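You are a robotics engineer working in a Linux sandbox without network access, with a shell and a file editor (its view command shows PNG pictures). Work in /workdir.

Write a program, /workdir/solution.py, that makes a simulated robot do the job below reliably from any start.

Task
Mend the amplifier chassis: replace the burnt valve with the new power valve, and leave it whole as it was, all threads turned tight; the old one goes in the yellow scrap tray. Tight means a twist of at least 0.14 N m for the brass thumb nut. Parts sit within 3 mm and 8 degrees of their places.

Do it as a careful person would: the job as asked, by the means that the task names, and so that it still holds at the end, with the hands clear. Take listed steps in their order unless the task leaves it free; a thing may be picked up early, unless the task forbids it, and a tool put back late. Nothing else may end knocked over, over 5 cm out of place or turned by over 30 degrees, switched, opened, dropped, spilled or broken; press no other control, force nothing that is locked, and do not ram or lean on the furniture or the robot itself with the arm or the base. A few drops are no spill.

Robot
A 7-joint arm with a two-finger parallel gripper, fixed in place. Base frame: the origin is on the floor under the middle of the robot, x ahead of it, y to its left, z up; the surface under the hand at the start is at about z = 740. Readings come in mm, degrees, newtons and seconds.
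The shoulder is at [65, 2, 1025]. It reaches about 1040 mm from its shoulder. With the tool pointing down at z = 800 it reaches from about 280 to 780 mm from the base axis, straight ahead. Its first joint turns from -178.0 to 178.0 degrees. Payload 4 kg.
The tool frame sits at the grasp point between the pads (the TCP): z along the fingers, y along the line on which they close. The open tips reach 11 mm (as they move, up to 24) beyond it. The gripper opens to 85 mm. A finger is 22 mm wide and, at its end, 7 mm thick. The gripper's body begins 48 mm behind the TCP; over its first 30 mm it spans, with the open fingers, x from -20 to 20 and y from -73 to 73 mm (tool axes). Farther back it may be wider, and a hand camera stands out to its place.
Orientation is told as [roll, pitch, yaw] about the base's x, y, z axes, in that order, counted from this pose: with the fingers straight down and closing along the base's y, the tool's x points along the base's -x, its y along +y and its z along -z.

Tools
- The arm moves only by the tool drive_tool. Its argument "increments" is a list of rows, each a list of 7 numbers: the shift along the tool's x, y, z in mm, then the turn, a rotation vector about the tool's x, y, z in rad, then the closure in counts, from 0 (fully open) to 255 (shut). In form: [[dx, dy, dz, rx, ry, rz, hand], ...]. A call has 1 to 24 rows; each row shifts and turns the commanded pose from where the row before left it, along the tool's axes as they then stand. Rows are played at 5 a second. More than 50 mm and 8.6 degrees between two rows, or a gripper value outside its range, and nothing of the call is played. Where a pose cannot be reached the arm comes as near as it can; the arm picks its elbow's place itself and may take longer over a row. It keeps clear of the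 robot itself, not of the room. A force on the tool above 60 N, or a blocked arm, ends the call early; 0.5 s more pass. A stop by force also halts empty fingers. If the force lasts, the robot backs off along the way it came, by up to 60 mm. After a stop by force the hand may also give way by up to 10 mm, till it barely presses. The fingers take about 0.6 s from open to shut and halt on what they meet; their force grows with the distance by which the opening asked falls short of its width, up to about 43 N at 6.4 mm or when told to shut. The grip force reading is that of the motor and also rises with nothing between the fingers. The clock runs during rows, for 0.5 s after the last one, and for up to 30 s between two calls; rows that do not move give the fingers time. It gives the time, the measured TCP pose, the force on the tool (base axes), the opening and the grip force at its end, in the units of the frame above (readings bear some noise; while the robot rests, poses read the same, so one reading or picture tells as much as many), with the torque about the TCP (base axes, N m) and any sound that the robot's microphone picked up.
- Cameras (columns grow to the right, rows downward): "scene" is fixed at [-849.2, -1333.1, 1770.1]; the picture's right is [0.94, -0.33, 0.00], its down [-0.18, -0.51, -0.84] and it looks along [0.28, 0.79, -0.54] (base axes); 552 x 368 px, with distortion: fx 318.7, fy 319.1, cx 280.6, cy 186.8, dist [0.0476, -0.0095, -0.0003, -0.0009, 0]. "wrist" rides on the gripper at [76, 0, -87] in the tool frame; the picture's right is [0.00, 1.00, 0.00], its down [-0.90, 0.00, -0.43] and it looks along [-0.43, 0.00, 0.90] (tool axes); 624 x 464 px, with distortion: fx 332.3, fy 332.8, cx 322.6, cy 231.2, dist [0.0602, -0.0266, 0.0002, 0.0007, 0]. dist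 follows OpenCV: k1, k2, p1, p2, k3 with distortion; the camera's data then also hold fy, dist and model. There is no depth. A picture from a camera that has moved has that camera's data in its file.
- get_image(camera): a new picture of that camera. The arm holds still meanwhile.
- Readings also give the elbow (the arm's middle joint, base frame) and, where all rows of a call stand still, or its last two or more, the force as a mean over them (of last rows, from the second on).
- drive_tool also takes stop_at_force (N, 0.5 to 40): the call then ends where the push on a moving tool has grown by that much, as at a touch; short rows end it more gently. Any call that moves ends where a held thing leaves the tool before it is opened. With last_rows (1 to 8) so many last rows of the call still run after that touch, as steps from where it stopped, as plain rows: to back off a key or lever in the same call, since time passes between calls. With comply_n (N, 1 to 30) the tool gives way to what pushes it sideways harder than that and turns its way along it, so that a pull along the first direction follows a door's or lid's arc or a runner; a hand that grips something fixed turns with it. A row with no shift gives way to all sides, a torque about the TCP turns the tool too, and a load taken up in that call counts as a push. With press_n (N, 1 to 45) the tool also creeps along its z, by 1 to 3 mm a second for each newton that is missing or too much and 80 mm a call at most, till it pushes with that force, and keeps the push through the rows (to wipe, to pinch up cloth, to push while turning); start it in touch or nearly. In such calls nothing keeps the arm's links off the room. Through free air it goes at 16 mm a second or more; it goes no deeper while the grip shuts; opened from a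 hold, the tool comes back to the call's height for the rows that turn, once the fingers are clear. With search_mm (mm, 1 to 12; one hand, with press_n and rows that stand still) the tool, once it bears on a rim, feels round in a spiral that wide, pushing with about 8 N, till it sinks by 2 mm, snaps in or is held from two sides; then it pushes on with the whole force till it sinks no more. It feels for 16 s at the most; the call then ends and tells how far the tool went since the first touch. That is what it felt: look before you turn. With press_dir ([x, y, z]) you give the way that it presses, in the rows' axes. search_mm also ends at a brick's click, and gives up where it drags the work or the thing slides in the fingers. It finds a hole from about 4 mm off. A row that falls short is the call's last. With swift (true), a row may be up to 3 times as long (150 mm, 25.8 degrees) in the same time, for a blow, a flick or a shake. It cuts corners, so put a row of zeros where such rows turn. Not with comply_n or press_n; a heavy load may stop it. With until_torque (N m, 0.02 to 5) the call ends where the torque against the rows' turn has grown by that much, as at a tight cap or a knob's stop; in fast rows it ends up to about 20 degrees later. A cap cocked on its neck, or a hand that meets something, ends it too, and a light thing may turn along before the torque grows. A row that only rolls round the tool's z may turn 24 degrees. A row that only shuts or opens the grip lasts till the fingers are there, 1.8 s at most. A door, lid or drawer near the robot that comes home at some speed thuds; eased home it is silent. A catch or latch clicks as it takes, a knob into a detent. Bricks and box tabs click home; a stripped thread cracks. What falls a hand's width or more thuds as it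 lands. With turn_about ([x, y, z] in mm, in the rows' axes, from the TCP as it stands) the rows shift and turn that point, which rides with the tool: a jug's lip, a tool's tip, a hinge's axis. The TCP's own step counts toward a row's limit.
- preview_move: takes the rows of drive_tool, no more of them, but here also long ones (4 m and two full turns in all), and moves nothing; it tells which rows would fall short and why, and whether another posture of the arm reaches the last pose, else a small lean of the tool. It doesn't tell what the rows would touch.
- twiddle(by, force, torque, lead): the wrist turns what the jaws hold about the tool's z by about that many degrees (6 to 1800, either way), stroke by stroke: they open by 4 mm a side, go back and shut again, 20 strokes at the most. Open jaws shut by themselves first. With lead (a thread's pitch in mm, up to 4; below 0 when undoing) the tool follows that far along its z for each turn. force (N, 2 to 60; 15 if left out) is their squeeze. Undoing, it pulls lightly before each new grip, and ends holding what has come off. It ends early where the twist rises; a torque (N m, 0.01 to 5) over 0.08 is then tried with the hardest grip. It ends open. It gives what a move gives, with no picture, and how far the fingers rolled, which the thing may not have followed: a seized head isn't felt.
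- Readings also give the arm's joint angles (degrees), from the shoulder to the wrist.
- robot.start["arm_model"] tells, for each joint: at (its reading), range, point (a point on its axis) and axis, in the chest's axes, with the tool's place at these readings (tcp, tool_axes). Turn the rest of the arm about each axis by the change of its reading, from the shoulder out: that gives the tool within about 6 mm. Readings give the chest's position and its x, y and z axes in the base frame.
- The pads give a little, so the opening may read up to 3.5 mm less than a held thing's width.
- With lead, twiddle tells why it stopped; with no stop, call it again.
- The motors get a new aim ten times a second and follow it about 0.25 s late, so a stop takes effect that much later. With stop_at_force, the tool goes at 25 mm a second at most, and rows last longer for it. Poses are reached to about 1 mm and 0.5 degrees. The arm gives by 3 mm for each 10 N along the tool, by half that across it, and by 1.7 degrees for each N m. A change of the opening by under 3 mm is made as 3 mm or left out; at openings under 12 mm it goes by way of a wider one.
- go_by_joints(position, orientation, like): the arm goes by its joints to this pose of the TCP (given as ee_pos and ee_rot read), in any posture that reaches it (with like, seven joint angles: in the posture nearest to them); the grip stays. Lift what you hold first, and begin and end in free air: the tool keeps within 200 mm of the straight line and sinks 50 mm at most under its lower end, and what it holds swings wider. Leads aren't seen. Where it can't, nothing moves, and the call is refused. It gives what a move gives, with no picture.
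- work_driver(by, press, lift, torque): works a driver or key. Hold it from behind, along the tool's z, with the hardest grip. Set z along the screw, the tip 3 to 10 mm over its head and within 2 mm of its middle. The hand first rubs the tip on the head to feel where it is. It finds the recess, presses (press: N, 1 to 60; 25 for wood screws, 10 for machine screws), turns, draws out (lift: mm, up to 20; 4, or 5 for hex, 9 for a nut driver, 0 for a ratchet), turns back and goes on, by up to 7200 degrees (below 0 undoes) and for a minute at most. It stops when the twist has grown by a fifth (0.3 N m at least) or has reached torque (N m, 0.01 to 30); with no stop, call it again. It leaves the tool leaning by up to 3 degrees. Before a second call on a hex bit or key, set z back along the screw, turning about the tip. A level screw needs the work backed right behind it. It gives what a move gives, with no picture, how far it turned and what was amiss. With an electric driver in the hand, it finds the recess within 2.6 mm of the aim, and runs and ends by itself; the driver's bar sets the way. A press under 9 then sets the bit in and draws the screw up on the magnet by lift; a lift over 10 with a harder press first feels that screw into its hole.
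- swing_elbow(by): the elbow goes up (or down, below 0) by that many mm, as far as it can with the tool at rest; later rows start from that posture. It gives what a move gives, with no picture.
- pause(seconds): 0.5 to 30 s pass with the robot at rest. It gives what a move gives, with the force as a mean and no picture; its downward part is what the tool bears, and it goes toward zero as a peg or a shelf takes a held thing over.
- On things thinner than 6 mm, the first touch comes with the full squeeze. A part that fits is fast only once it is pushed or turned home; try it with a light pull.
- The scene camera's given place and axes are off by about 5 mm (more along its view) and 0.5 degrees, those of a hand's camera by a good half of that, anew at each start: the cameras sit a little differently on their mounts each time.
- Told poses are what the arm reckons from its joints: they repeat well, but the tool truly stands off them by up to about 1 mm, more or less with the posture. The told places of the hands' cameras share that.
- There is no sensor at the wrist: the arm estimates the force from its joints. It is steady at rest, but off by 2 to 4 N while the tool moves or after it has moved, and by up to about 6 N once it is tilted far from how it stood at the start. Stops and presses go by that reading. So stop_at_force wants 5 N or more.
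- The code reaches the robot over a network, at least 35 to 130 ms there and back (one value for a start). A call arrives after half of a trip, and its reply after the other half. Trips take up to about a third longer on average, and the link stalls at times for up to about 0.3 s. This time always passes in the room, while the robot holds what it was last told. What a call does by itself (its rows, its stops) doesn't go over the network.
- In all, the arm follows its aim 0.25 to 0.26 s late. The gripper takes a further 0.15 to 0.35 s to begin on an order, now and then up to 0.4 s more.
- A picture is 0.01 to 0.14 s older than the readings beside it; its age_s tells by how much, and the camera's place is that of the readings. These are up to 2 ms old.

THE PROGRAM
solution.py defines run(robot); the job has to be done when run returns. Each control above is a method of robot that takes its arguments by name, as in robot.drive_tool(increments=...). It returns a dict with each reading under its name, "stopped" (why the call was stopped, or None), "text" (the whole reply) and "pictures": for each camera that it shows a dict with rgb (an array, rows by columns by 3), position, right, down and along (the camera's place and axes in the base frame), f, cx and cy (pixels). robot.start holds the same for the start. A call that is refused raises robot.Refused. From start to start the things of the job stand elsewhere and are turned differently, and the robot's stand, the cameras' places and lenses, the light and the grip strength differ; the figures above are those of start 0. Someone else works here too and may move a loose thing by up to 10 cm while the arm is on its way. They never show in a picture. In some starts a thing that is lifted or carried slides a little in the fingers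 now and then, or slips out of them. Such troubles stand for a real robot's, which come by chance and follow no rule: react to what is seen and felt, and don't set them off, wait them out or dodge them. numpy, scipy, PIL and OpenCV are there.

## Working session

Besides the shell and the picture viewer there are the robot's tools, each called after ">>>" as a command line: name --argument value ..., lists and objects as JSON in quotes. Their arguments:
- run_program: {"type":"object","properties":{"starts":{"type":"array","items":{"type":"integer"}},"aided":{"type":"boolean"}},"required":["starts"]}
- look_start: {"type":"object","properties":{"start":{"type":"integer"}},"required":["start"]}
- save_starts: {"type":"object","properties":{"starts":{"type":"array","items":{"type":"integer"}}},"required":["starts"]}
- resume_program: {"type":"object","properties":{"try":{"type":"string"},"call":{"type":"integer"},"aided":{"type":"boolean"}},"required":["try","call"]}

Start 0 reads:
time_s: 0.0
ee_pos: [375.9, -16.8, 1129.7]
ee_rot: [0.0, 0.0, 0.0]
contact_force: [0.0, 0.0, 0.0]
torque: [0.0, 0.0, 0.0]
gripper_width: 85.3
grip_force: 0.2
joint angles: [108.7, -34.6, 66.2, 92.4, 32.0, 101.3, 140.0]
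elbow: [144.1, -219.1, 1374.0]
chest position: [0.2, -0.0, 1024.9]
chest axes: [[1.0, 0.0004, 0.0], [-0.0004, 1.0, 0.0], [0.0, 0.0, 1.0]]
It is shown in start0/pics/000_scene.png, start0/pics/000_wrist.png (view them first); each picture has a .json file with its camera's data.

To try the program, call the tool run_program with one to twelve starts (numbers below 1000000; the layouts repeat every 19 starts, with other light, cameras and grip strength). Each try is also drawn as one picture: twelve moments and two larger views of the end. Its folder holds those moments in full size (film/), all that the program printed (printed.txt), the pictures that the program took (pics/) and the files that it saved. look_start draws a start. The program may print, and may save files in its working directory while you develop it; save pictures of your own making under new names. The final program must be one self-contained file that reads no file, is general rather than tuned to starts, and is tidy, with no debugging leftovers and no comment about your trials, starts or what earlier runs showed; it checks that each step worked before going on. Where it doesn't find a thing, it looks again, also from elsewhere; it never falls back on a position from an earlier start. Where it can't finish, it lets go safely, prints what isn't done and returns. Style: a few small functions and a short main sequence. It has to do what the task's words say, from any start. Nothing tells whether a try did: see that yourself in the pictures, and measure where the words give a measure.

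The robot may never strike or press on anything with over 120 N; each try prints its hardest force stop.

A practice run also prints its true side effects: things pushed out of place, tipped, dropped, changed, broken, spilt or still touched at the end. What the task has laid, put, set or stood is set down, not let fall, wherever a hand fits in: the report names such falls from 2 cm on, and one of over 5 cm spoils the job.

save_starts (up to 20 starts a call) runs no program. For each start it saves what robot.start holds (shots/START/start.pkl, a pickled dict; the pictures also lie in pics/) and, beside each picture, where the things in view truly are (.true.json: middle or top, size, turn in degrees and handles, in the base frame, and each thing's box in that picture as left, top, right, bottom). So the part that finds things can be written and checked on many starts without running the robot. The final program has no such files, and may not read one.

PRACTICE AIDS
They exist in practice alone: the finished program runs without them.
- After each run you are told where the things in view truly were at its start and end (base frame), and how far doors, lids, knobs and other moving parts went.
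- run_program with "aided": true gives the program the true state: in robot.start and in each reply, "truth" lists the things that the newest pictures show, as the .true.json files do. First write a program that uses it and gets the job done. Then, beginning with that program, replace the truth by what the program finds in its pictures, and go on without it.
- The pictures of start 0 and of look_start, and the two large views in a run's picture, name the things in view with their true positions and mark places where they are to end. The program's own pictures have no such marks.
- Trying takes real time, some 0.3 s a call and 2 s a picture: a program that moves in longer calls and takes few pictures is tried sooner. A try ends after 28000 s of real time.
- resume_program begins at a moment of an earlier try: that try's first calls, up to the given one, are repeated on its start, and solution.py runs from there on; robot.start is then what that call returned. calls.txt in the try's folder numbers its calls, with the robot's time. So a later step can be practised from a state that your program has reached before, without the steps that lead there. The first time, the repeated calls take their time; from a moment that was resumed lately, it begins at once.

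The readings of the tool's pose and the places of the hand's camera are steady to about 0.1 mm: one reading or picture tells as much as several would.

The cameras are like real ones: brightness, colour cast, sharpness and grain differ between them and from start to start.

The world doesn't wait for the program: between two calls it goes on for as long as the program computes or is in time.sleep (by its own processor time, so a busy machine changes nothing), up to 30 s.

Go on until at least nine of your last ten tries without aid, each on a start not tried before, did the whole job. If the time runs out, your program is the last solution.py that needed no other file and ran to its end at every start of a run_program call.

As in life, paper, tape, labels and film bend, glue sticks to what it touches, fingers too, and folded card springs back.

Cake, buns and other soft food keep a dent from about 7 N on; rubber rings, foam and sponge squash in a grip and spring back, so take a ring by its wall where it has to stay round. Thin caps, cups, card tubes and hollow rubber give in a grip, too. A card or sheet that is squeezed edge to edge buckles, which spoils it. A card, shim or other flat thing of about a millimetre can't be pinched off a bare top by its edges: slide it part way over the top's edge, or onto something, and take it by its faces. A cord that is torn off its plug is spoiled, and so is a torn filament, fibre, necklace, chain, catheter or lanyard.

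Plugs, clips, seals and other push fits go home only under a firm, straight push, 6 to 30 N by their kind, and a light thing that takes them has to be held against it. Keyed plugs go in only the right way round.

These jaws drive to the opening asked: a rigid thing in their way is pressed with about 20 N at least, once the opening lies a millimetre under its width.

```bash
cd /workdir; ls -laR . | head -50; cat start0/pics/*.json; nproc; free -g; python3 -c "import cv2, scipy, numpy; print(cv2.__version__, scipy.__version__, numpy.__version__)"
```

```text
.:
total 16
drwxr-xr-x  4 agent agent 4096 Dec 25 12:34 .
drwxr-xr-x 22 root  root  4096 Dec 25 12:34 ..
drwxr-xr-x  2 agent agent 4096 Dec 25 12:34 pics
drwxr-xr-x  3 agent agent 4096 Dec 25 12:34 start0

./pics:
total 8
drwxr-xr-x 2 agent agent 4096 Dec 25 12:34 .
drwxr-xr-x 4 agent agent 4096 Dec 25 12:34 ..

./start0:
total 12
drwxr-xr-x 3 agent agent 4096 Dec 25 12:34 .
drwxr-xr-x 4 agent agent 4096 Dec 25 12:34 ..
drwxr-xr-x 2 agent agent 4096 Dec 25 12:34 pics

./start0/pics:
total 740
drwxr-xr-x 2 agent agent   4096 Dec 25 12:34 .
drwxr-xr-x 3 agent agent   4096 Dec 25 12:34 ..
-rw-r--r-- 1 agent agent    279 Jan  1  1970 000_scene.json
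-rw-r--r-- 1 agent agent 325215 Jan  1  1970 000_scene.png
-rw-r--r-- 1 agent agent    273 Jan  1  1970 000_wrist.json
-rw-r--r-- 1 agent agent 412297 Jan  1  1970 000_wrist.png
{"position": [-849.2, -1333.1, 1770.1], "right": [0.9438, -0.3305, 0.0], "down": [-0.1791, -0.5112, -0.8406], "along": [0.2778, 0.7933, -0.5417], "f": 318.7, "cx": 280.6, "cy": 186.8, "fy": 319.1, "dist": [0.0476, -0.0095, -0.0003, -0.0009, 0], "model": "radial", "age_s": 0.082}{"position": [300.8, -16.9, 1215.9], "right": [-0.0004, 1.0, -0.0005], "down": [0.9028, 0.0006, 0.4302], "along": [0.4302, -0.0003, -0.9028], "f": 332.3, "cx": 322.6, "cy": 231.2, "fy": 332.8, "dist": [0.0602, -0.0266, 0.0002, 0.0007, 0], "model": "radial", "age_s": 0.069}2
               total        used        free      shared  buff/cache   available
Mem:               3           0           3           0           0           3
Swap:              0           0           0
4.12.0 1.16.1 2.3.5
```

View /workdir/start0/pics/000_scene.png

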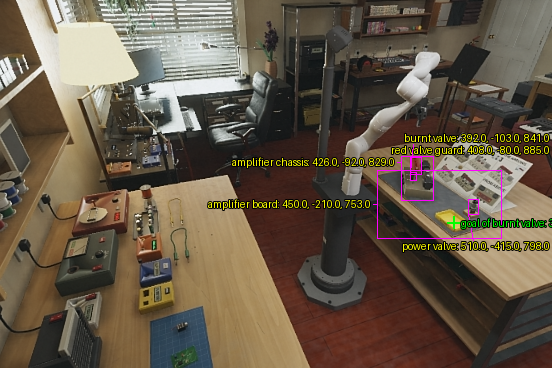

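View /workdir/start0/pics/000_wrist.png

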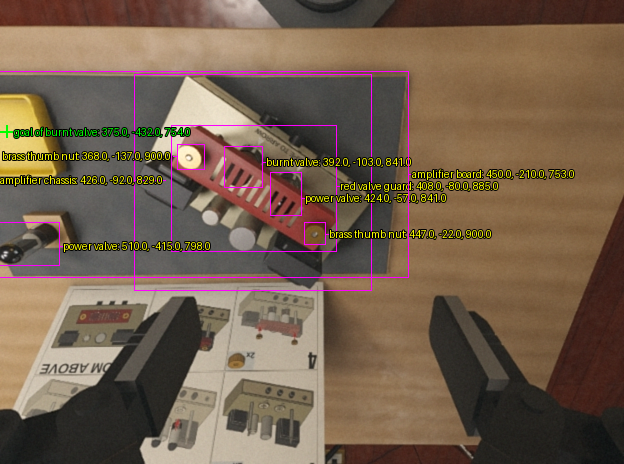

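>>> save_starts --starts '[0,1,2,3,4,5,6,7,8,9,10,11,12,13,14,15,16,17,18]'

```text
shots/0: start.pkl, pics/000_scene.true.json, pics/000_wrist.true.json
shots/1: start.pkl, pics/000_scene.true.json, pics/000_wrist.true.json
shots/2: start.pkl, pics/000_scene.true.json, pics/000_wrist.true.json
shots/3: start.pkl, pics/000_scene.true.json, pics/000_wrist.true.json
shots/4: start.pkl, pics/000_scene.true.json, pics/000_wrist.true.json
shots/5: start.pkl, pics/000_scene.true.json, pics/000_wrist.true.json
shots/6: start.pkl, pics/000_scene.true.json, pics/000_wrist.true.json
shots/7: start.pkl, pics/000_scene.true.json, pics/000_wrist.true.json
shots/8: start.pkl, pics/000_scene.true.json, pics/000_wrist.true.json
shots/9: start.pkl, pics/000_scene.true.json, pics/000_wrist.true.json
shots/10: start.pkl, pics/000_scene.true.json, pics/000_wrist.true.json
shots/11: start.pkl, pics/000_scene.true.json, pics/000_wrist.true.json
shots/12: start.pkl, pics/000_scene.true.json, pics/000_wrist.true.json
shots/13: start.pkl, pics/000_scene.true.json, pics/000_wrist.true.json
shots/14: start.pkl, pics/000_scene.true.json, pics/000_wrist.true.json
shots/15: start.pkl, pics/000_scene.true.json, pics/000_wrist.true.json
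shots/16: start.pkl, pics/000_scene.true.json, pics/000_wrist.true.json
shots/17: start.pkl, pics/000_scene.true.json, pics/000_wrist.true.json
shots/18: start.pkl, pics/000_scene.true.json, pics/000_wrist.true.json
```

```bash
cd /workdir; ls -R shots/0; cat shots/0/pics/000_wrist.true.json; echo; cat shots/0/pics/000_scene.true.json; python3 -c "
import pickle
s=pickle.load(open('shots/0/start.pkl','rb'))
for k,v in s.items():
    if k=='pictures':
        for c,p in v.items(): print(c,{a:(b if a!='rgb' else b.shape) for a,b in p.items()})
    else: print(k,v)
"
```

```text
shots/0:
pics
start.pkl

shots/0/pics:
000_scene.json
000_scene.png
000_scene.true.json
000_wrist.json
000_wrist.png
000_wrist.true.json
{"time_s": 0.0, "things": [{"name": "amplifier chassis", "centre": [426.0, -92.0, 829.0], "size": [260.0, 155.0, 158.0], "yaw": -125.0, "tilt": 0, "foot_top_z": [750.0, 908.0], "box": [134, 74, 371, 290]}, {"name": "red valve guard", "centre": [408.0, -80.0, 885.0], "size": [168.0, 46.0, 17.0], "yaw": -125.0, "tilt": 0, "foot_top_z": [876.0, 893.0], "box": [171, 125, 336, 251]}, {"name": "power valve", "centre": [424.0, -57.0, 841.0], "size": [31.0, 31.0, 90.0], "yaw": -125.0, "tilt": 0, "foot_top_z": [796.0, 886.0], "box": [270, 172, 301, 215]}, {"name": "power valve", "centre": [510.0, -415.0, 798.0], "size": [31.0, 31.0, 90.0], "yaw": -90.0, "tilt": 0, "foot_top_z": [753.0, 843.0], "box": [-3, 222, 59, 265]}, {"name": "brass thumb nut", "centre": [447.0, -22.0, 900.0], "size": [22.0, 22.0, 13.0], "yaw": -125.0, "tilt": 0, "foot_top_z": [893.0, 906.0], "box": [304, 222, 325, 244]}, {"name": "brass thumb nut", "centre": [368.0, -137.0, 900.0], "size": [22.0, 22.0, 13.0], "yaw": -125.0, "tilt": 0, "foot_top_z": [893.0, 906.0], "box": [177, 144, 204, 169]}, {"name":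 "burnt valve", "centre": [392.0, -103.0, 841.0], "size": [31.0, 31.0, 90.0], "yaw": -125.0, "tilt": 0, "foot_top_z": [796.0, 886.0], "box": [224, 146, 262, 187]}, {"name": "yellow scrap tray inside", "top": [375.0, -432.0, 754.0], "size": [122.0, 92.0], "yaw": -90.0}, {"name": "amplifier board", "centre": [450.0, -210.0, 753.0], "size": [610.0, 300.0, 27.0], "yaw": -90.0, "tilt": 0, "foot_top_z": [740.0, 767.0], "box": [-3, 71, 408, 277]}]}
{"time_s": 0.0, "things": [{"name": "amplifier chassis", "centre": [426.0, -92.0, 829.0], "size": [260.0, 155.0, 158.0], "yaw": -125.0, "tilt": 0, "foot_top_z": [750.0, 908.0], "box": [401, 156, 433, 200]}, {"name": "red valve guard", "centre": [408.0, -80.0, 885.0], "size": [168.0, 46.0, 17.0], "yaw": -125.0, "tilt": 0, "foot_top_z": [876.0, 893.0], "box": [410, 157, 421, 174]}, {"name": "power valve", "centre": [424.0, -57.0, 841.0], "size": [31.0, 31.0, 90.0], "yaw": -125.0, "tilt": 0, "foot_top_z": [796.0, 886.0]}, {"name": "power valve", "centre": [510.0, -415.0, 798.0], "size": [31.0, 31.0, 90.0], "yaw": -90.0, "tilt": 0, "foot_top_z": [753.0, 843.0], "box": [468, 199, 478, 214]}, {"name": "brass thumb nut", "centre": [447.0, -22.0, 900.0], "size": [22.0, 22.0, 13.0], "yaw": -125.0, "tilt": 0, "foot_top_z": [893.0, 906.0]}, {"name": "brass thumb nut", "centre": [368.0, -137.0, 900.0], "size": [22.0, 22.0, 13.0], "yaw": -125.0, "tilt": 0, "foot_top_z": [893.0, 906.0]}, {"name": "burnt valve", "centre": [392.0, -103.0, 841.0], "size": [31.0, 31.0, 90.0], "yaw": -125.0, "tilt": 0, "foot_top_z": [796.0, 886.0], "box": [410, 172, 416, 180]}, {"name": "yellow scrap tray inside", "top": [375.0, -432.0, 754.0], "size": [122.0, 92.0], "yaw": -90.0}, {"name": "amplifier board", "centre": [450.0, -210.0, 753.0], "size": [610.0, 300.0, 27.0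], "yaw": -90.0, "tilt": 0, "foot_top_z": [740.0, 767.0], "box": [377, 170, 501, 238]}]}stopped None
text time_s: 0.0
ee_pos: [375.9, -16.8, 1129.7]
ee_rot: [0.0, 0.0, 0.0]
contact_force: [0.0, 0.0, 0.0]
torque: [0.0, 0.0, 0.0]
gripper_width: 85.3
grip_force: 0.2
joint angles: [108.7, -34.6, 66.2, 92.4, 32.0, 101.3, 140.0]
elbow: [144.1, -219.1, 1374.0]
chest position: [0.2, -0.0, 1024.9]
chest axes: [[1.0, 0.0004, 0.0], [-0.0004, 1.0, 0.0], [0.0, 0.0, 1.0]]
time_s 0.0
ee_pos [375.9, -16.8, 1129.7]
ee_rot [0.0, 0.0, 0.0]
contact_force [0.0, 0.0, 0.0]
torque [0.0, 0.0, 0.0]
gripper_width 85.3
grip_force 0.2
joint angles [108.7, -34.6, 66.2, 92.4, 32.0, 101.3, 140.0]
elbow [144.1, -219.1, 1374.0]
chest position [0.2, -0.0, 1024.9]
chest axes [[1.0, 0.0004, 0.0], [-0.0004, 1.0, 0.0], [0.0, 0.0, 1.0]]
scene {'position': array([ -849.2, -1333.1,  1770.1]), 'right': array([ 0.9438, -0.3305,  0.    ]), 'down': array([-0.1791, -0.5112, -0.8406]), 'along': array([ 0.2778,  0.7933, -0.5417]), 'f': 318.7, 'cx': 280.6, 'cy': 186.8, 'fy': 319.1, 'dist': array([ 0.0476, -0.0095, -0.0003, -0.0009,  0.    ]), 'model': 'radial', 'age_s': 0.082, 'rgb': (368, 552, 3)}
wrist {'position': array([ 300.8,  -16.9, 1215.9]), 'right': array([-4.e-04,  1.e+00, -5.e-04]), 'down': array([9.028e-01, 6.000e-04, 4.302e-01]), 'along': array([ 4.302e-01, -3.000e-04, -9.028e-01]), 'f': 332.3, 'cx': 322.6, 'cy': 231.2, 'fy': 332.8, 'dist': array([ 0.0602, -0.0266,  0.0002,  0.0007,  0.    ]), 'model': 'radial', 'age_s': 0.069, 'rgb': (464, 624, 3)}
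arm_model {'at': [108.71, -34.62, 66.16, 92.36, 32.01, 101.26, 140.0], 'range': [[-175.0, 175.0], [-126.0, 126.0], [-175.0, 175.0], [2.0, 145.0], [-175.0, 175.0], [-117.0, 117.0], [-175.0, 175.0]], 'point': [[60.0, 0.0, -128.4], [65.1, 1.7, 0.0], [109.5, -109.4, 173.1], [143.8, -218.9, 349.6], [296.5, -83.9, 393.6], [376.0, -17.0, 414.4], [375.9, -16.9, 246.9]], 'axis': [[0.0, 0.0, 1.0], [-0.9471, -0.3208, 0.0], [-0.1823, 0.5382, -0.8229], [-0.6243, 0.5832, 0.5197], [-0.7515, -0.6301, -0.1956], [-0.6425, 0.7663, -0.0001], [-0.0003, -0.0001, 1.0]], 'slides': [False, False, False, False, False, False, False], 'tcp': [376.0, -16.9, 104.9], 'tool_axes': [[-1.0, 0.0003, -0.0003], [0.0003, 1.0, 0.0001], [0.0003, 0.0001, -1.0]]}
```

```bash
cd /workdir; cat > dump.py <<'E'
import json,pickle
for i in range(19):
    s=pickle.load(open(f'shots/{i}/start.pkl','rb'))
    print('==',i,s['ee_pos'],s['ee_rot'],s['joint angles'],s['chest position'], s['pictures']['wrist']['rgb'].shape, s['pictures']['wrist']['f'])
    th={}
    for c in ('wrist','scene'):
        for t in json.load(open(f'shots/{i}/pics/000_{c}.true.json'))['things']:
            th[(t['name'],tuple(t.get('centre',t.get('top'))))]=t
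    for k,t in sorted(th.items()): print('  ',k,t['size'],t['yaw'],t.get('foot_top_z'))
E
python3 dump.py
python3 -c "
from PIL import Image
ims=[Image.open(f'shots/{i}/pics/000_wrist.png') for i in range(19)]
for k in range(0,19,6):
    W=Image.new('RGB',(624*3,464*2))
    for j,im in enumerate(ims[k:k+6]): W.paste(im,(j%3*624,j//3*464))
    W.save(f'pics/m{k}.png')
"
```

```text
== 0 [375.9, -16.8, 1129.7] [0.0, 0.0, 0.0] [108.7, -34.6, 66.2, 92.4, 32.0, 101.3, 140.0] [0.2, -0.0, 1024.9] (464, 624, 3) 332.3
   ('amplifier board', (450.0, -210.0, 753.0)) [610.0, 300.0, 27.0] -90.0 [740.0, 767.0]
   ('amplifier chassis', (426.0, -92.0, 829.0)) [260.0, 155.0, 158.0] -125.0 [750.0, 908.0]
   ('brass thumb nut', (368.0, -137.0, 900.0)) [22.0, 22.0, 13.0] -125.0 [893.0, 906.0]
   ('brass thumb nut', (447.0, -22.0, 900.0)) [22.0, 22.0, 13.0] -125.0 [893.0, 906.0]
   ('burnt valve', (392.0, -103.0, 841.0)) [31.0, 31.0, 90.0] -125.0 [796.0, 886.0]
   ('power valve', (424.0, -57.0, 841.0)) [31.0, 31.0, 90.0] -125.0 [796.0, 886.0]
   ('power valve', (510.0, -415.0, 798.0)) [31.0, 31.0, 90.0] -90.0 [753.0, 843.0]
   ('red valve guard', (408.0, -80.0, 885.0)) [168.0, 46.0, 17.0] -125.0 [876.0, 893.0]
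   ('yellow scrap tray inside', (375.0, -432.0, 754.0)) [122.0, 92.0] -90.0 None
== 1 [367.0, 276.7, 1135.8] [0.0, 0.0, 0.0] [41.8, 13.6, -0.1, 74.2, 0.0, 92.1, 138.1] [0.1, -0.0, 1024.7] (464, 624, 3) 332.3
   ('amplifier chassis', (253.0, 487.0, 829.0)) [260.0, 155.0, 158.0] -16.0 [750.0, 908.0]
   ('brass thumb nut', (314.0, 446.0, 900.0)) [22.0, 22.0, 13.0] -16.0 [893.0, 906.0]
   ('burnt valve', (274.0, 458.0, 841.0)) [31.0, 31.0, 90.0] -16.0 [796.0, 886.0]
   ('power valve', (220.0, 473.0, 841.0)) [31.0, 31.0, 90.0] -16.0 [796.0, 886.0]
   ('power valve', (460.0, 620.0, 765.0)) [31.0, 31.0, 90.0] 100.0 [744.0, 785.0]
   ('red valve guard', (247.0, 465.0, 885.0)) [168.0, 46.0, 17.0] -16.0 [876.0, 893.0]
   ('yellow scrap tray', (482.0, 441.0, 762.0)) [130.0, 100.0, 24.0] 0.0 [750.0, 774.0]
   ('yellow scrap tray inside', (482.0, 441.0, 754.0)) [122.0, 92.0] 0.0 None
== 2 [331.2, -178.1, 1194.2] [0.0, 0.0, 0.0] [1.0, 1.5, 36.2, 78.1, -0.9, 100.8, -145.0] [0.1, 0.0, 1024.9] (464, 624, 3) 332.3
   ('amplifier chassis', (313.0, -285.0, 829.0)) [260.0, 155.0, 158.0] -157.0 [750.0, 908.0]
   ('brass thumb nut', (240.0, -291.0, 900.0)) [22.0, 22.0, 13.0] -157.0 [893.0, 906.0]
   ('brass thumb nut', (369.0, -237.0, 900.0)) [22.0, 22.0, 13.0] -157.0 [893.0, 906.0]
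   ('burnt valve', (279.0, -275.0, 841.0)) [31.0, 31.0, 90.0] -157.0 [796.0, 886.0]
   ('power valve', (162.0, -557.0, 798.0)) [31.0, 31.0, 90.0] -133.0 [753.0, 843.0]
   ('power valve', (330.0, -253.0, 841.0)) [31.0, 31.0, 90.0] -157.0 [796.0, 886.0]
   ('red valve guard', (305.0, -264.0, 885.0)) [168.0, 46.0, 17.0] -157.0 [876.0, 893.0]
   ('yellow scrap tray inside', (51.0, -478.0, 754.0)) [122.0, 92.0] -133.0 None
== 3 [220.1, -367.2, 1139.0] [0.0, 0.0, 0.0] [-49.4, 11.9, 22.6, 76.6, -4.6, 92.4, -108.6] [-0.1, 0.0, 1024.9] (464, 624, 3) 332.3
   ('amplifier board', (277.0, -520.0, 753.0)) [610.0, 300.0, 27.0] -136.0 [740.0, 767.0]
   ('amplifier chassis', (302.0, -509.0, 829.0)) [260.0, 155.0, 158.0] -139.0 [750.0, 908.0]
   ('brass thumb nut', (235.0, -539.0, 900.0)) [22.0, 22.0, 13.0] -139.0 [893.0, 906.0]
   ('brass thumb nut', (340.0, -446.0, 900.0)) [22.0, 22.0, 13.0] -139.0 [893.0, 906.0]
   ('burnt valve', (267.0, -511.0, 841.0)) [31.0, 31.0, 90.0] -139.0 [796.0, 886.0]
   ('power valve', (189.0, -760.0, 765.0)) [31.0, 31.0, 90.0] 56.0 [747.0, 783.0]
   ('power valve', (309.0, -474.0, 841.0)) [31.0, 31.0, 90.0] -139.0 [796.0, 886.0]
   ('red valve guard', (288.0, -492.0, 885.0)) [168.0, 46.0, 17.0] -139.0 [876.0, 893.0]
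   ('yellow scrap tray inside', (66.0, -621.0, 754.0)) [122.0, 92.0] -136.0 None
== 4 [140.1, -349.4, 1109.2] [0.0, -0.1, 0.1] [-77.4, 6.1, 0.0, 88.3, -0.1, 85.6, -102.5] [0.0, -0.1, 1024.9] (464, 624, 3) 332.3
   ('amplifier chassis', (471.0, -506.0, 829.0)) [260.0, 155.0, 158.0] -178.0 [750.0, 908.0]
   ('brass thumb nut', (400.0, -486.0, 900.0)) [22.0, 22.0, 13.0] -178.0 [893.0, 906.0]
   ('brass thumb nut', (540.0, -481.0, 900.0)) [22.0, 22.0, 13.0] -178.0 [893.0, 906.0]
   ('burnt valve', (442.0, -485.0, 841.0)) [31.0, 31.0, 90.0] -178.0 [796.0, 886.0]
   ('power valve', (223.0, -514.0, 798.0)) [31.0, 31.0, 90.0] -180.0 [753.0, 843.0]
   ('power valve', (498.0, -482.0, 841.0)) [31.0, 31.0, 90.0] -178.0 [796.0, 886.0]
   ('red valve guard', (470.0, -484.0, 885.0)) [168.0, 46.0, 17.0] -178.0 [876.0, 893.0]
   ('yellow scrap tray', (205.0, -379.0, 762.0)) [130.0, 100.0, 24.0] -180.0 [750.0, 774.0]
   ('yellow scrap tray inside', (205.0, -379.0, 754.0)) [122.0, 92.0] -180.0 None
== 5 [397.0, -231.9, 1114.6] [0.0, 0.0, 0.0] [-17.3, 13.2, 23.2, 79.5, -5.1, 88.3, -139.9] [0.1, 0.1, 1024.7] (464, 624, 3) 332.3
   ('amplifier board', (586.0, -149.0, 753.0)) [610.0, 300.0, 27.0] -89.0 [740.0, 767.0]
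   ('amplifier chassis', (580.0, -130.0, 829.0)) [260.0, 155.0, 158.0] -48.0 [750.0, 908.0]
   ('brass thumb nut', (516.0, -93.0, 900.0)) [22.0, 22.0, 13.0] -48.0 [893.0, 906.0]
   ('brass thumb nut', (610.0, -196.0, 900.0)) [22.0, 22.0, 13.0] -48.0 [893.0, 906.0]
   ('burnt valve', (582.0, -165.0, 841.0)) [31.0, 31.0, 90.0] -48.0 [796.0, 886.0]
   ('power valve', (544.0, -124.0, 841.0)) [31.0, 31.0, 90.0] -48.0 [796.0, 886.0]
   ('power valve', (699.0, -377.0, 765.0)) [31.0, 31.0, 90.0] -26.0 [744.0, 785.0]
   ('red valve guard', (563.0, -145.0, 885.0)) [168.0, 46.0, 17.0] -48.0 [876.0, 893.0]
   ('yellow scrap tray', (513.0, -372.0, 762.0)) [130.0, 100.0, 24.0] -89.0 [750.0, 774.0]
   ('yellow scrap tray inside', (513.0, -372.0, 754.0)) [122.0, 92.0] -89.0 None
== 6 [-143.4, 347.9, 1109.4] [0.0, 0.0, -0.1] [73.5, 29.6, -79.3, 79.3, 29.2, 94.1, 31.0] [0.1, -0.0, 1024.7] (464, 624, 3) 332.3
   ('amplifier chassis', (153.0, 527.0, 829.0)) [260.0, 155.0, 158.0] -43.0 [750.0, 908.0]
   ('brass thumb nut', (87.0, 558.0, 900.0)) [22.0, 22.0, 13.0] -43.0 [893.0, 906.0]
   ('brass thumb nut', (189.0, 463.0, 900.0)) [22.0, 22.0, 13.0] -43.0 [893.0, 906.0]
   ('burnt valve', (158.0, 491.0, 841.0)) [31.0, 31.0, 90.0] -43.0 [796.0, 886.0]
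   ('power valve', (117.0, 529.0, 841.0)) [31.0, 31.0, 90.0] -43.0 [796.0, 886.0]
   ('power valve', (437.0, 469.0, 765.0)) [31.0, 31.0, 90.0] 33.0 [741.0, 788.0]
   ('red valve guard', (138.0, 510.0, 885.0)) [168.0, 46.0, 17.0] -43.0 [876.0, 893.0]
   ('yellow scrap tray inside', (339.0, 355.0, 754.0)) [122.0, 92.0] 122.0 None
== 7 [8.6, -375.7, 1180.5] [0.1, -0.1, 0.1] [-80.9, 9.4, 21.8, 71.9, -3.6, 99.4, -78.1] [-0.1, -0.1, 1025.0] (464, 624, 3) 332.3
   ('amplifier chassis', (318.0, -514.0, 829.0)) [260.0, 155.0, 158.0] -110.0 [750.0, 908.0]
   ('brass thumb nut', (321.0, -440.0, 900.0)) [22.0, 22.0, 13.0] -110.0 [893.0, 906.0]
   ('burnt valve', (287.0, -532.0, 841.0)) [31.0, 31.0, 90.0] -110.0 [796.0, 886.0]
   ('power valve', (168.0, -760.0, 798.0)) [31.0, 31.0, 90.0] -133.0 [753.0, 843.0]
   ('power valve', (306.0, -480.0, 841.0)) [31.0, 31.0, 90.0] -110.0 [796.0, 886.0]
   ('red valve guard', (297.0, -506.0, 885.0)) [168.0, 46.0, 17.0] -110.0 [876.0, 893.0]
   ('yellow scrap tray inside', (58.0, -681.0, 754.0)) [122.0, 92.0] -133.0 None
== 8 [368.3, -75.9, 1169.4] [0.0, 0.0, 0.1] [-5.2, 0.4, 9.1, 83.5, -0.1, 96.1, -165.7] [-0.0, 0.1, 1024.7] (464, 624, 3) 332.3
   ('amplifier chassis', (512.0, 375.0, 829.0)) [260.0, 155.0, 158.0] -14.0 [750.0, 908.0]
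   ('brass thumb nut', (438.0, 370.0, 900.0)) [22.0, 22.0, 13.0] -14.0 [893.0, 906.0]
   ('brass thumb nut', (574.0, 336.0, 900.0)) [22.0, 22.0, 13.0] -14.0 [893.0, 906.0]
   ('burnt valve', (533.0, 347.0, 841.0)) [31.0, 31.0, 90.0] -14.0 [796.0, 886.0]
   ('power valve', (479.0, 360.0, 841.0)) [31.0, 31.0, 90.0] -14.0 [796.0, 886.0]
   ('power valve', (809.0, 246.0, 765.0)) [31.0, 31.0, 90.0] 26.0 [745.0, 786.0]
   ('red valve guard', (506.0, 353.0, 885.0)) [168.0, 46.0, 17.0] -14.0 [876.0, 893.0]
   ('yellow scrap tray inside', (675.0, 119.0, 754.0)) [122.0, 92.0] -45.0 None
== 9 [413.1, 74.1, 1124.8] [0.0, 0.0, 0.0] [-43.5, 20.0, -78.0, 83.8, 19.6, 91.7, 146.9] [-0.0, -0.1, 1024.6] (464, 624, 3) 332.3
   ('amplifier chassis', (388.0, 383.0, 829.0)) [260.0, 155.0, 158.0] -28.0 [750.0, 908.0]
   ('brass thumb nut', (440.0, 331.0, 900.0)) [22.0, 22.0, 13.0] -28.0 [893.0, 906.0]
   ('burnt valve', (402.0, 350.0, 841.0)) [31.0, 31.0, 90.0] -28.0 [796.0, 886.0]
   ('power valve', (353.0, 376.0, 841.0)) [31.0, 31.0, 90.0] -28.0 [796.0, 886.0]
   ('power valve', (725.0, 301.0, 765.0)) [31.0, 31.0, 90.0] -5.0 [744.0, 786.0]
   ('red valve guard', (378.0, 363.0, 885.0)) [168.0, 46.0, 17.0] -28.0 [876.0, 893.0]
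   ('yellow scrap tray', (584.0, 168.0, 762.0)) [130.0, 100.0, 24.0] -42.0 [750.0, 774.0]
   ('yellow scrap tray inside', (584.0, 168.0, 754.0)) [122.0, 92.0] -42.0 None
== 10 [458.5, 34.0, 1118.1] [0.0, 0.0, 0.1] [-39.9, 24.1, -69.7, 78.5, 22.6, 92.5, 153.1] [0.0, -0.2, 1024.7] (464, 624, 3) 332.3
   ('amplifier board', (589.0, 129.0, 753.0)) [610.0, 300.0, 27.0] -46.0 [740.0, 767.0]
   ('amplifier chassis', (546.0, 173.0, 829.0)) [260.0, 155.0, 158.0] 7.0 [750.0, 908.0]
   ('brass thumb nut', (479.0, 143.0, 900.0)) [22.0, 22.0, 13.0] 7.0 [893.0, 906.0]
   ('brass thumb nut', (618.0, 159.0, 900.0)) [22.0, 22.0, 13.0] 7.0 [893.0, 906.0]
   ('burnt valve', (576.0, 154.0, 841.0)) [31.0, 31.0, 90.0] 7.0 [796.0, 886.0]
   ('power valve', (521.0, 148.0, 841.0)) [31.0, 31.0, 90.0] 7.0 [796.0, 886.0]
   ('power valve', (775.0, 25.0, 798.0)) [31.0, 31.0, 90.0] -46.0 [753.0, 843.0]
   ('red valve guard', (549.0, 151.0, 885.0)) [168.0, 46.0, 17.0] 7.0 [876.0, 893.0]
   ('yellow scrap tray', (691.0, -82.0, 762.0)) [130.0, 100.0, 24.0] -46.0 [750.0, 774.0]
   ('yellow scrap tray inside', (691.0, -82.0, 754.0)) [122.0, 92.0] -46.0 None
== 11 [246.6, 283.7, 1154.7] [0.0, 0.0, 0.0] [55.6, 3.5, -0.9, 83.0, 0.0, 93.5, 123.6] [0.0, 0.1, 1024.8] (464, 624, 3) 332.3
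   ('amplifier chassis', (503.0, 378.0, 829.0)) [260.0, 155.0, 158.0] -28.0 [750.0, 908.0]
   ('brass thumb nut', (431.0, 391.0, 900.0)) [22.0, 22.0, 13.0] -28.0 [893.0, 906.0]
   ('brass thumb nut', (554.0, 325.0, 900.0)) [22.0, 22.0, 13.0] -28.0 [893.0, 906.0]
   ('burnt valve', (517.0, 345.0, 841.0)) [31.0, 31.0, 90.0] -28.0 [796.0, 886.0]
   ('power valve', (468.0, 371.0, 841.0)) [31.0, 31.0, 90.0] -28.0 [796.0, 886.0]
   ('power valve', (771.0, 251.0, 765.0)) [31.0, 31.0, 90.0] -152.0 [744.0, 785.0]
   ('red valve guard', (493.0, 358.0, 885.0)) [168.0, 46.0, 17.0] -28.0 [876.0, 893.0]
   ('yellow scrap tray inside', (634.0, 95.0, 754.0)) [122.0, 92.0] -46.0 None
== 12 [159.9, 340.2, 1181.4] [0.0, 0.0, 0.0] [76.5, 5.9, 3.6, 75.4, -0.4, 98.7, 107.1] [0.1, 0.1, 1024.8] (464, 624, 3) 332.3
   ('amplifier chassis', (309.0, 468.0, 829.0)) [260.0, 155.0, 158.0] -54.0 [750.0, 908.0]
   ('brass thumb nut', (249.0, 511.0, 900.0)) [22.0, 22.0, 13.0] -54.0 [893.0, 906.0]
   ('brass thumb nut', (332.0, 398.0, 900.0)) [22.0, 22.0, 13.0] -54.0 [893.0, 906.0]
   ('burnt valve', (307.0, 432.0, 841.0)) [31.0, 31.0, 90.0] -54.0 [796.0, 886.0]
   ('power valve', (274.0, 477.0, 841.0)) [31.0, 31.0, 90.0] -54.0 [796.0, 886.0]
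   ('power valve', (585.0, 317.0, 765.0)) [31.0, 31.0, 90.0] -3.0 [744.0, 785.0]
   ('red valve guard', (290.0, 454.0, 885.0)) [168.0, 46.0, 17.0] -54.0 [876.0, 893.0]
   ('yellow scrap tray inside', (446.0, 194.0, 754.0)) [122.0, 92.0] -46.0 None
== 13 [-64.7, -371.1, 1139.5] [-0.1, 0.0, 0.0] [-89.8, 10.6, 24.1, 78.2, -4.3, 92.0, -66.5] [-0.1, 0.1, 1024.7] (464, 624, 3) 332.3
   ('amplifier chassis', (384.0, -478.0, 829.0)) [260.0, 155.0, 158.0] -143.0 [750.0, 908.0]
   ('brass thumb nut', (314.0, -502.0, 900.0)) [22.0, 22.0, 13.0] -143.0 [893.0, 906.0]
   ('brass thumb nut', (426.0, -417.0, 900.0)) [22.0, 22.0, 13.0] -143.0 [893.0, 906.0]
   ('burnt valve', (348.0, -477.0, 841.0)) [31.0, 31.0, 90.0] -143.0 [796.0, 886.0]
   ('power valve', (215.0, -837.0, 765.0)) [31.0, 31.0, 90.0] 81.0 [744.0, 785.0]
   ('power valve', (392.0, -443.0, 841.0)) [31.0, 31.0, 90.0] -143.0 [796.0, 886.0]
   ('red valve guard', (370.0, -460.0, 885.0)) [168.0, 46.0, 17.0] -143.0 [876.0, 893.0]
   ('yellow scrap tray inside', (97.0, -705.0, 754.0)) [122.0, 92.0] -133.0 None
== 14 [275.6, -339.7, 1130.1] [0.0, 0.0, 0.1] [-42.9, 12.0, 19.5, 77.9, -4.0, 90.8, -118.0] [-0.0, 0.2, 1024.8] (464, 624, 3) 332.3
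   ('amplifier chassis', (510.0, -198.0, 829.0)) [260.0, 155.0, 158.0] -101.0 [750.0, 908.0]
   ('brass thumb nut', (474.0, -262.0, 900.0)) [22.0, 22.0, 13.0] -101.0 [893.0, 906.0]
   ('brass thumb nut', (502.0, -125.0, 900.0)) [22.0, 22.0, 13.0] -101.0 [893.0, 906.0]
   ('burnt valve', (482.0, -221.0, 841.0)) [31.0, 31.0, 90.0] -101.0 [796.0, 886.0]
   ('power valve', (493.0, -166.0, 841.0)) [31.0, 31.0, 90.0] -101.0 [796.0, 886.0]
   ('power valve', (636.0, -454.0, 765.0)) [31.0, 31.0, 90.0] -147.0 [744.0, 786.0]
   ('red valve guard', (488.0, -194.0, 885.0)) [168.0, 46.0, 17.0] -101.0 [876.0, 893.0]
   ('yellow scrap tray', (425.0, -432.0, 762.0)) [130.0, 100.0, 24.0] -90.0 [750.0, 774.0]
   ('yellow scrap tray inside', (425.0, -432.0, 754.0)) [122.0, 92.0] -90.0 None
== 15 [366.9, -81.9, 1167.6] [0.0, 0.0, 0.0] [-6.2, 0.5, 9.2, 83.8, -0.1, 95.8, -164.6] [-0.1, -0.2, 1024.6] (464, 624, 3) 332.3
   ('amplifier chassis', (624.0, 257.0, 829.0)) [260.0, 155.0, 158.0] -44.0 [750.0, 908.0]
   ('brass thumb nut', (558.0, 289.0, 900.0)) [22.0, 22.0, 13.0] -44.0 [893.0, 906.0]
   ('brass thumb nut', (659.0, 192.0, 900.0)) [22.0, 22.0, 13.0] -44.0 [893.0, 906.0]
   ('burnt valve', (628.0, 221.0, 841.0)) [31.0, 31.0, 90.0] -44.0 [796.0, 886.0]
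   ('power valve', (588.0, 260.0, 841.0)) [31.0, 31.0, 90.0] -44.0 [796.0, 886.0]
   ('power valve', (761.0, -99.0, 765.0)) [31.0, 31.0, 90.0] -1.0 [745.0, 785.0]
   ('red valve guard', (608.0, 241.0, 885.0)) [168.0, 46.0, 17.0] -44.0 [876.0, 893.0]
   ('yellow scrap tray inside', (561.0, -89.0, 754.0)) [122.0, 92.0] -89.0 None
== 16 [24.3, -375.5, 1112.3] [0.0, 0.0, 0.0] [-95.2, 8.6, 0.6, 84.8, -0.1, 86.5, -84.2] [-0.1, -0.0, 1024.7] (464, 624, 3) 332.3
   ('amplifier chassis', (547.0, -414.0, 829.0)) [260.0, 155.0, 158.0] -97.0 [750.0, 908.0]
   ('burnt valve', (521.0, -440.0, 841.0)) [31.0, 31.0, 90.0] -97.0 [796.0, 886.0]
   ('power valve', (408.0, -757.0, 765.0)) [31.0, 31.0, 90.0] 88.0 [744.0, 786.0]
   ('power valve', (528.0, -384.0, 841.0)) [31.0, 31.0, 90.0] -97.0 [796.0, 886.0]
   ('red valve guard', (525.0, -412.0, 885.0)) [168.0, 46.0, 17.0] -97.0 [876.0, 893.0]
   ('yellow scrap tray inside', (278.0, -606.0, 754.0)) [122.0, 92.0] -135.0 None
== 17 [368.4, 74.3, 1189.3] [0.0, 0.0, 0.0] [111.8, -14.1, 79.1, 80.8, 14.1, 101.5, 149.9] [0.1, -0.1, 1024.6] (464, 624, 3) 332.3
   ('amplifier chassis', (404.0, 425.0, 829.0)) [260.0, 155.0, 158.0] -50.0 [750.0, 908.0]
   ('brass thumb nut', (431.0, 357.0, 900.0)) [22.0, 22.0, 13.0] -50.0 [893.0, 906.0]
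   ('burnt valve', (404.0, 389.0, 841.0)) [31.0, 31.0, 90.0] -50.0 [796.0, 886.0]
   ('power valve', (368.0, 432.0, 841.0)) [31.0, 31.0, 90.0] -50.0 [796.0, 886.0]
   ('power valve', (660.0, 254.0, 765.0)) [31.0, 31.0, 90.0] 42.0 [746.0, 785.0]
   ('red valve guard', (386.0, 411.0, 885.0)) [168.0, 46.0, 17.0] -50.0 [876.0, 893.0]
   ('yellow scrap tray inside', (536.0, 116.0, 754.0)) [122.0, 92.0] -47.0 None
== 18 [406.1, -187.4, 1100.3] [0.0, 0.0, 0.0] [-11.5, 11.0, 21.5, 84.7, -4.0, 85.0, -146.9] [0.1, 0.0, 1024.7] (464, 624, 3) 332.3
   ('amplifier chassis', (401.0, -477.0, 829.0)) [260.0, 155.0, 158.0] -123.0 [750.0, 908.0]
   ('brass thumb nut', (420.0, -406.0, 900.0)) [22.0, 22.0, 13.0] -123.0 [893.0, 906.0]
   ('burnt valve', (367.0, -488.0, 841.0)) [31.0, 31.0, 90.0] -123.0 [796.0, 886.0]
   ('power valve', (268.0, -738.0, 765.0)) [31.0, 31.0, 90.0] 45.0 [745.0, 785.0]
   ('power valve', (398.0, -441.0, 841.0)) [31.0, 31.0, 90.0] -123.0 [796.0, 886.0]
   ('red valve guard', (382.0, -465.0, 885.0)) [168.0, 46.0, 17.0] -123.0 [876.0, 893.0]
   ('yellow scrap tray inside', (136.0, -586.0, 754.0)) [122.0, 92.0] -137.0 None
```

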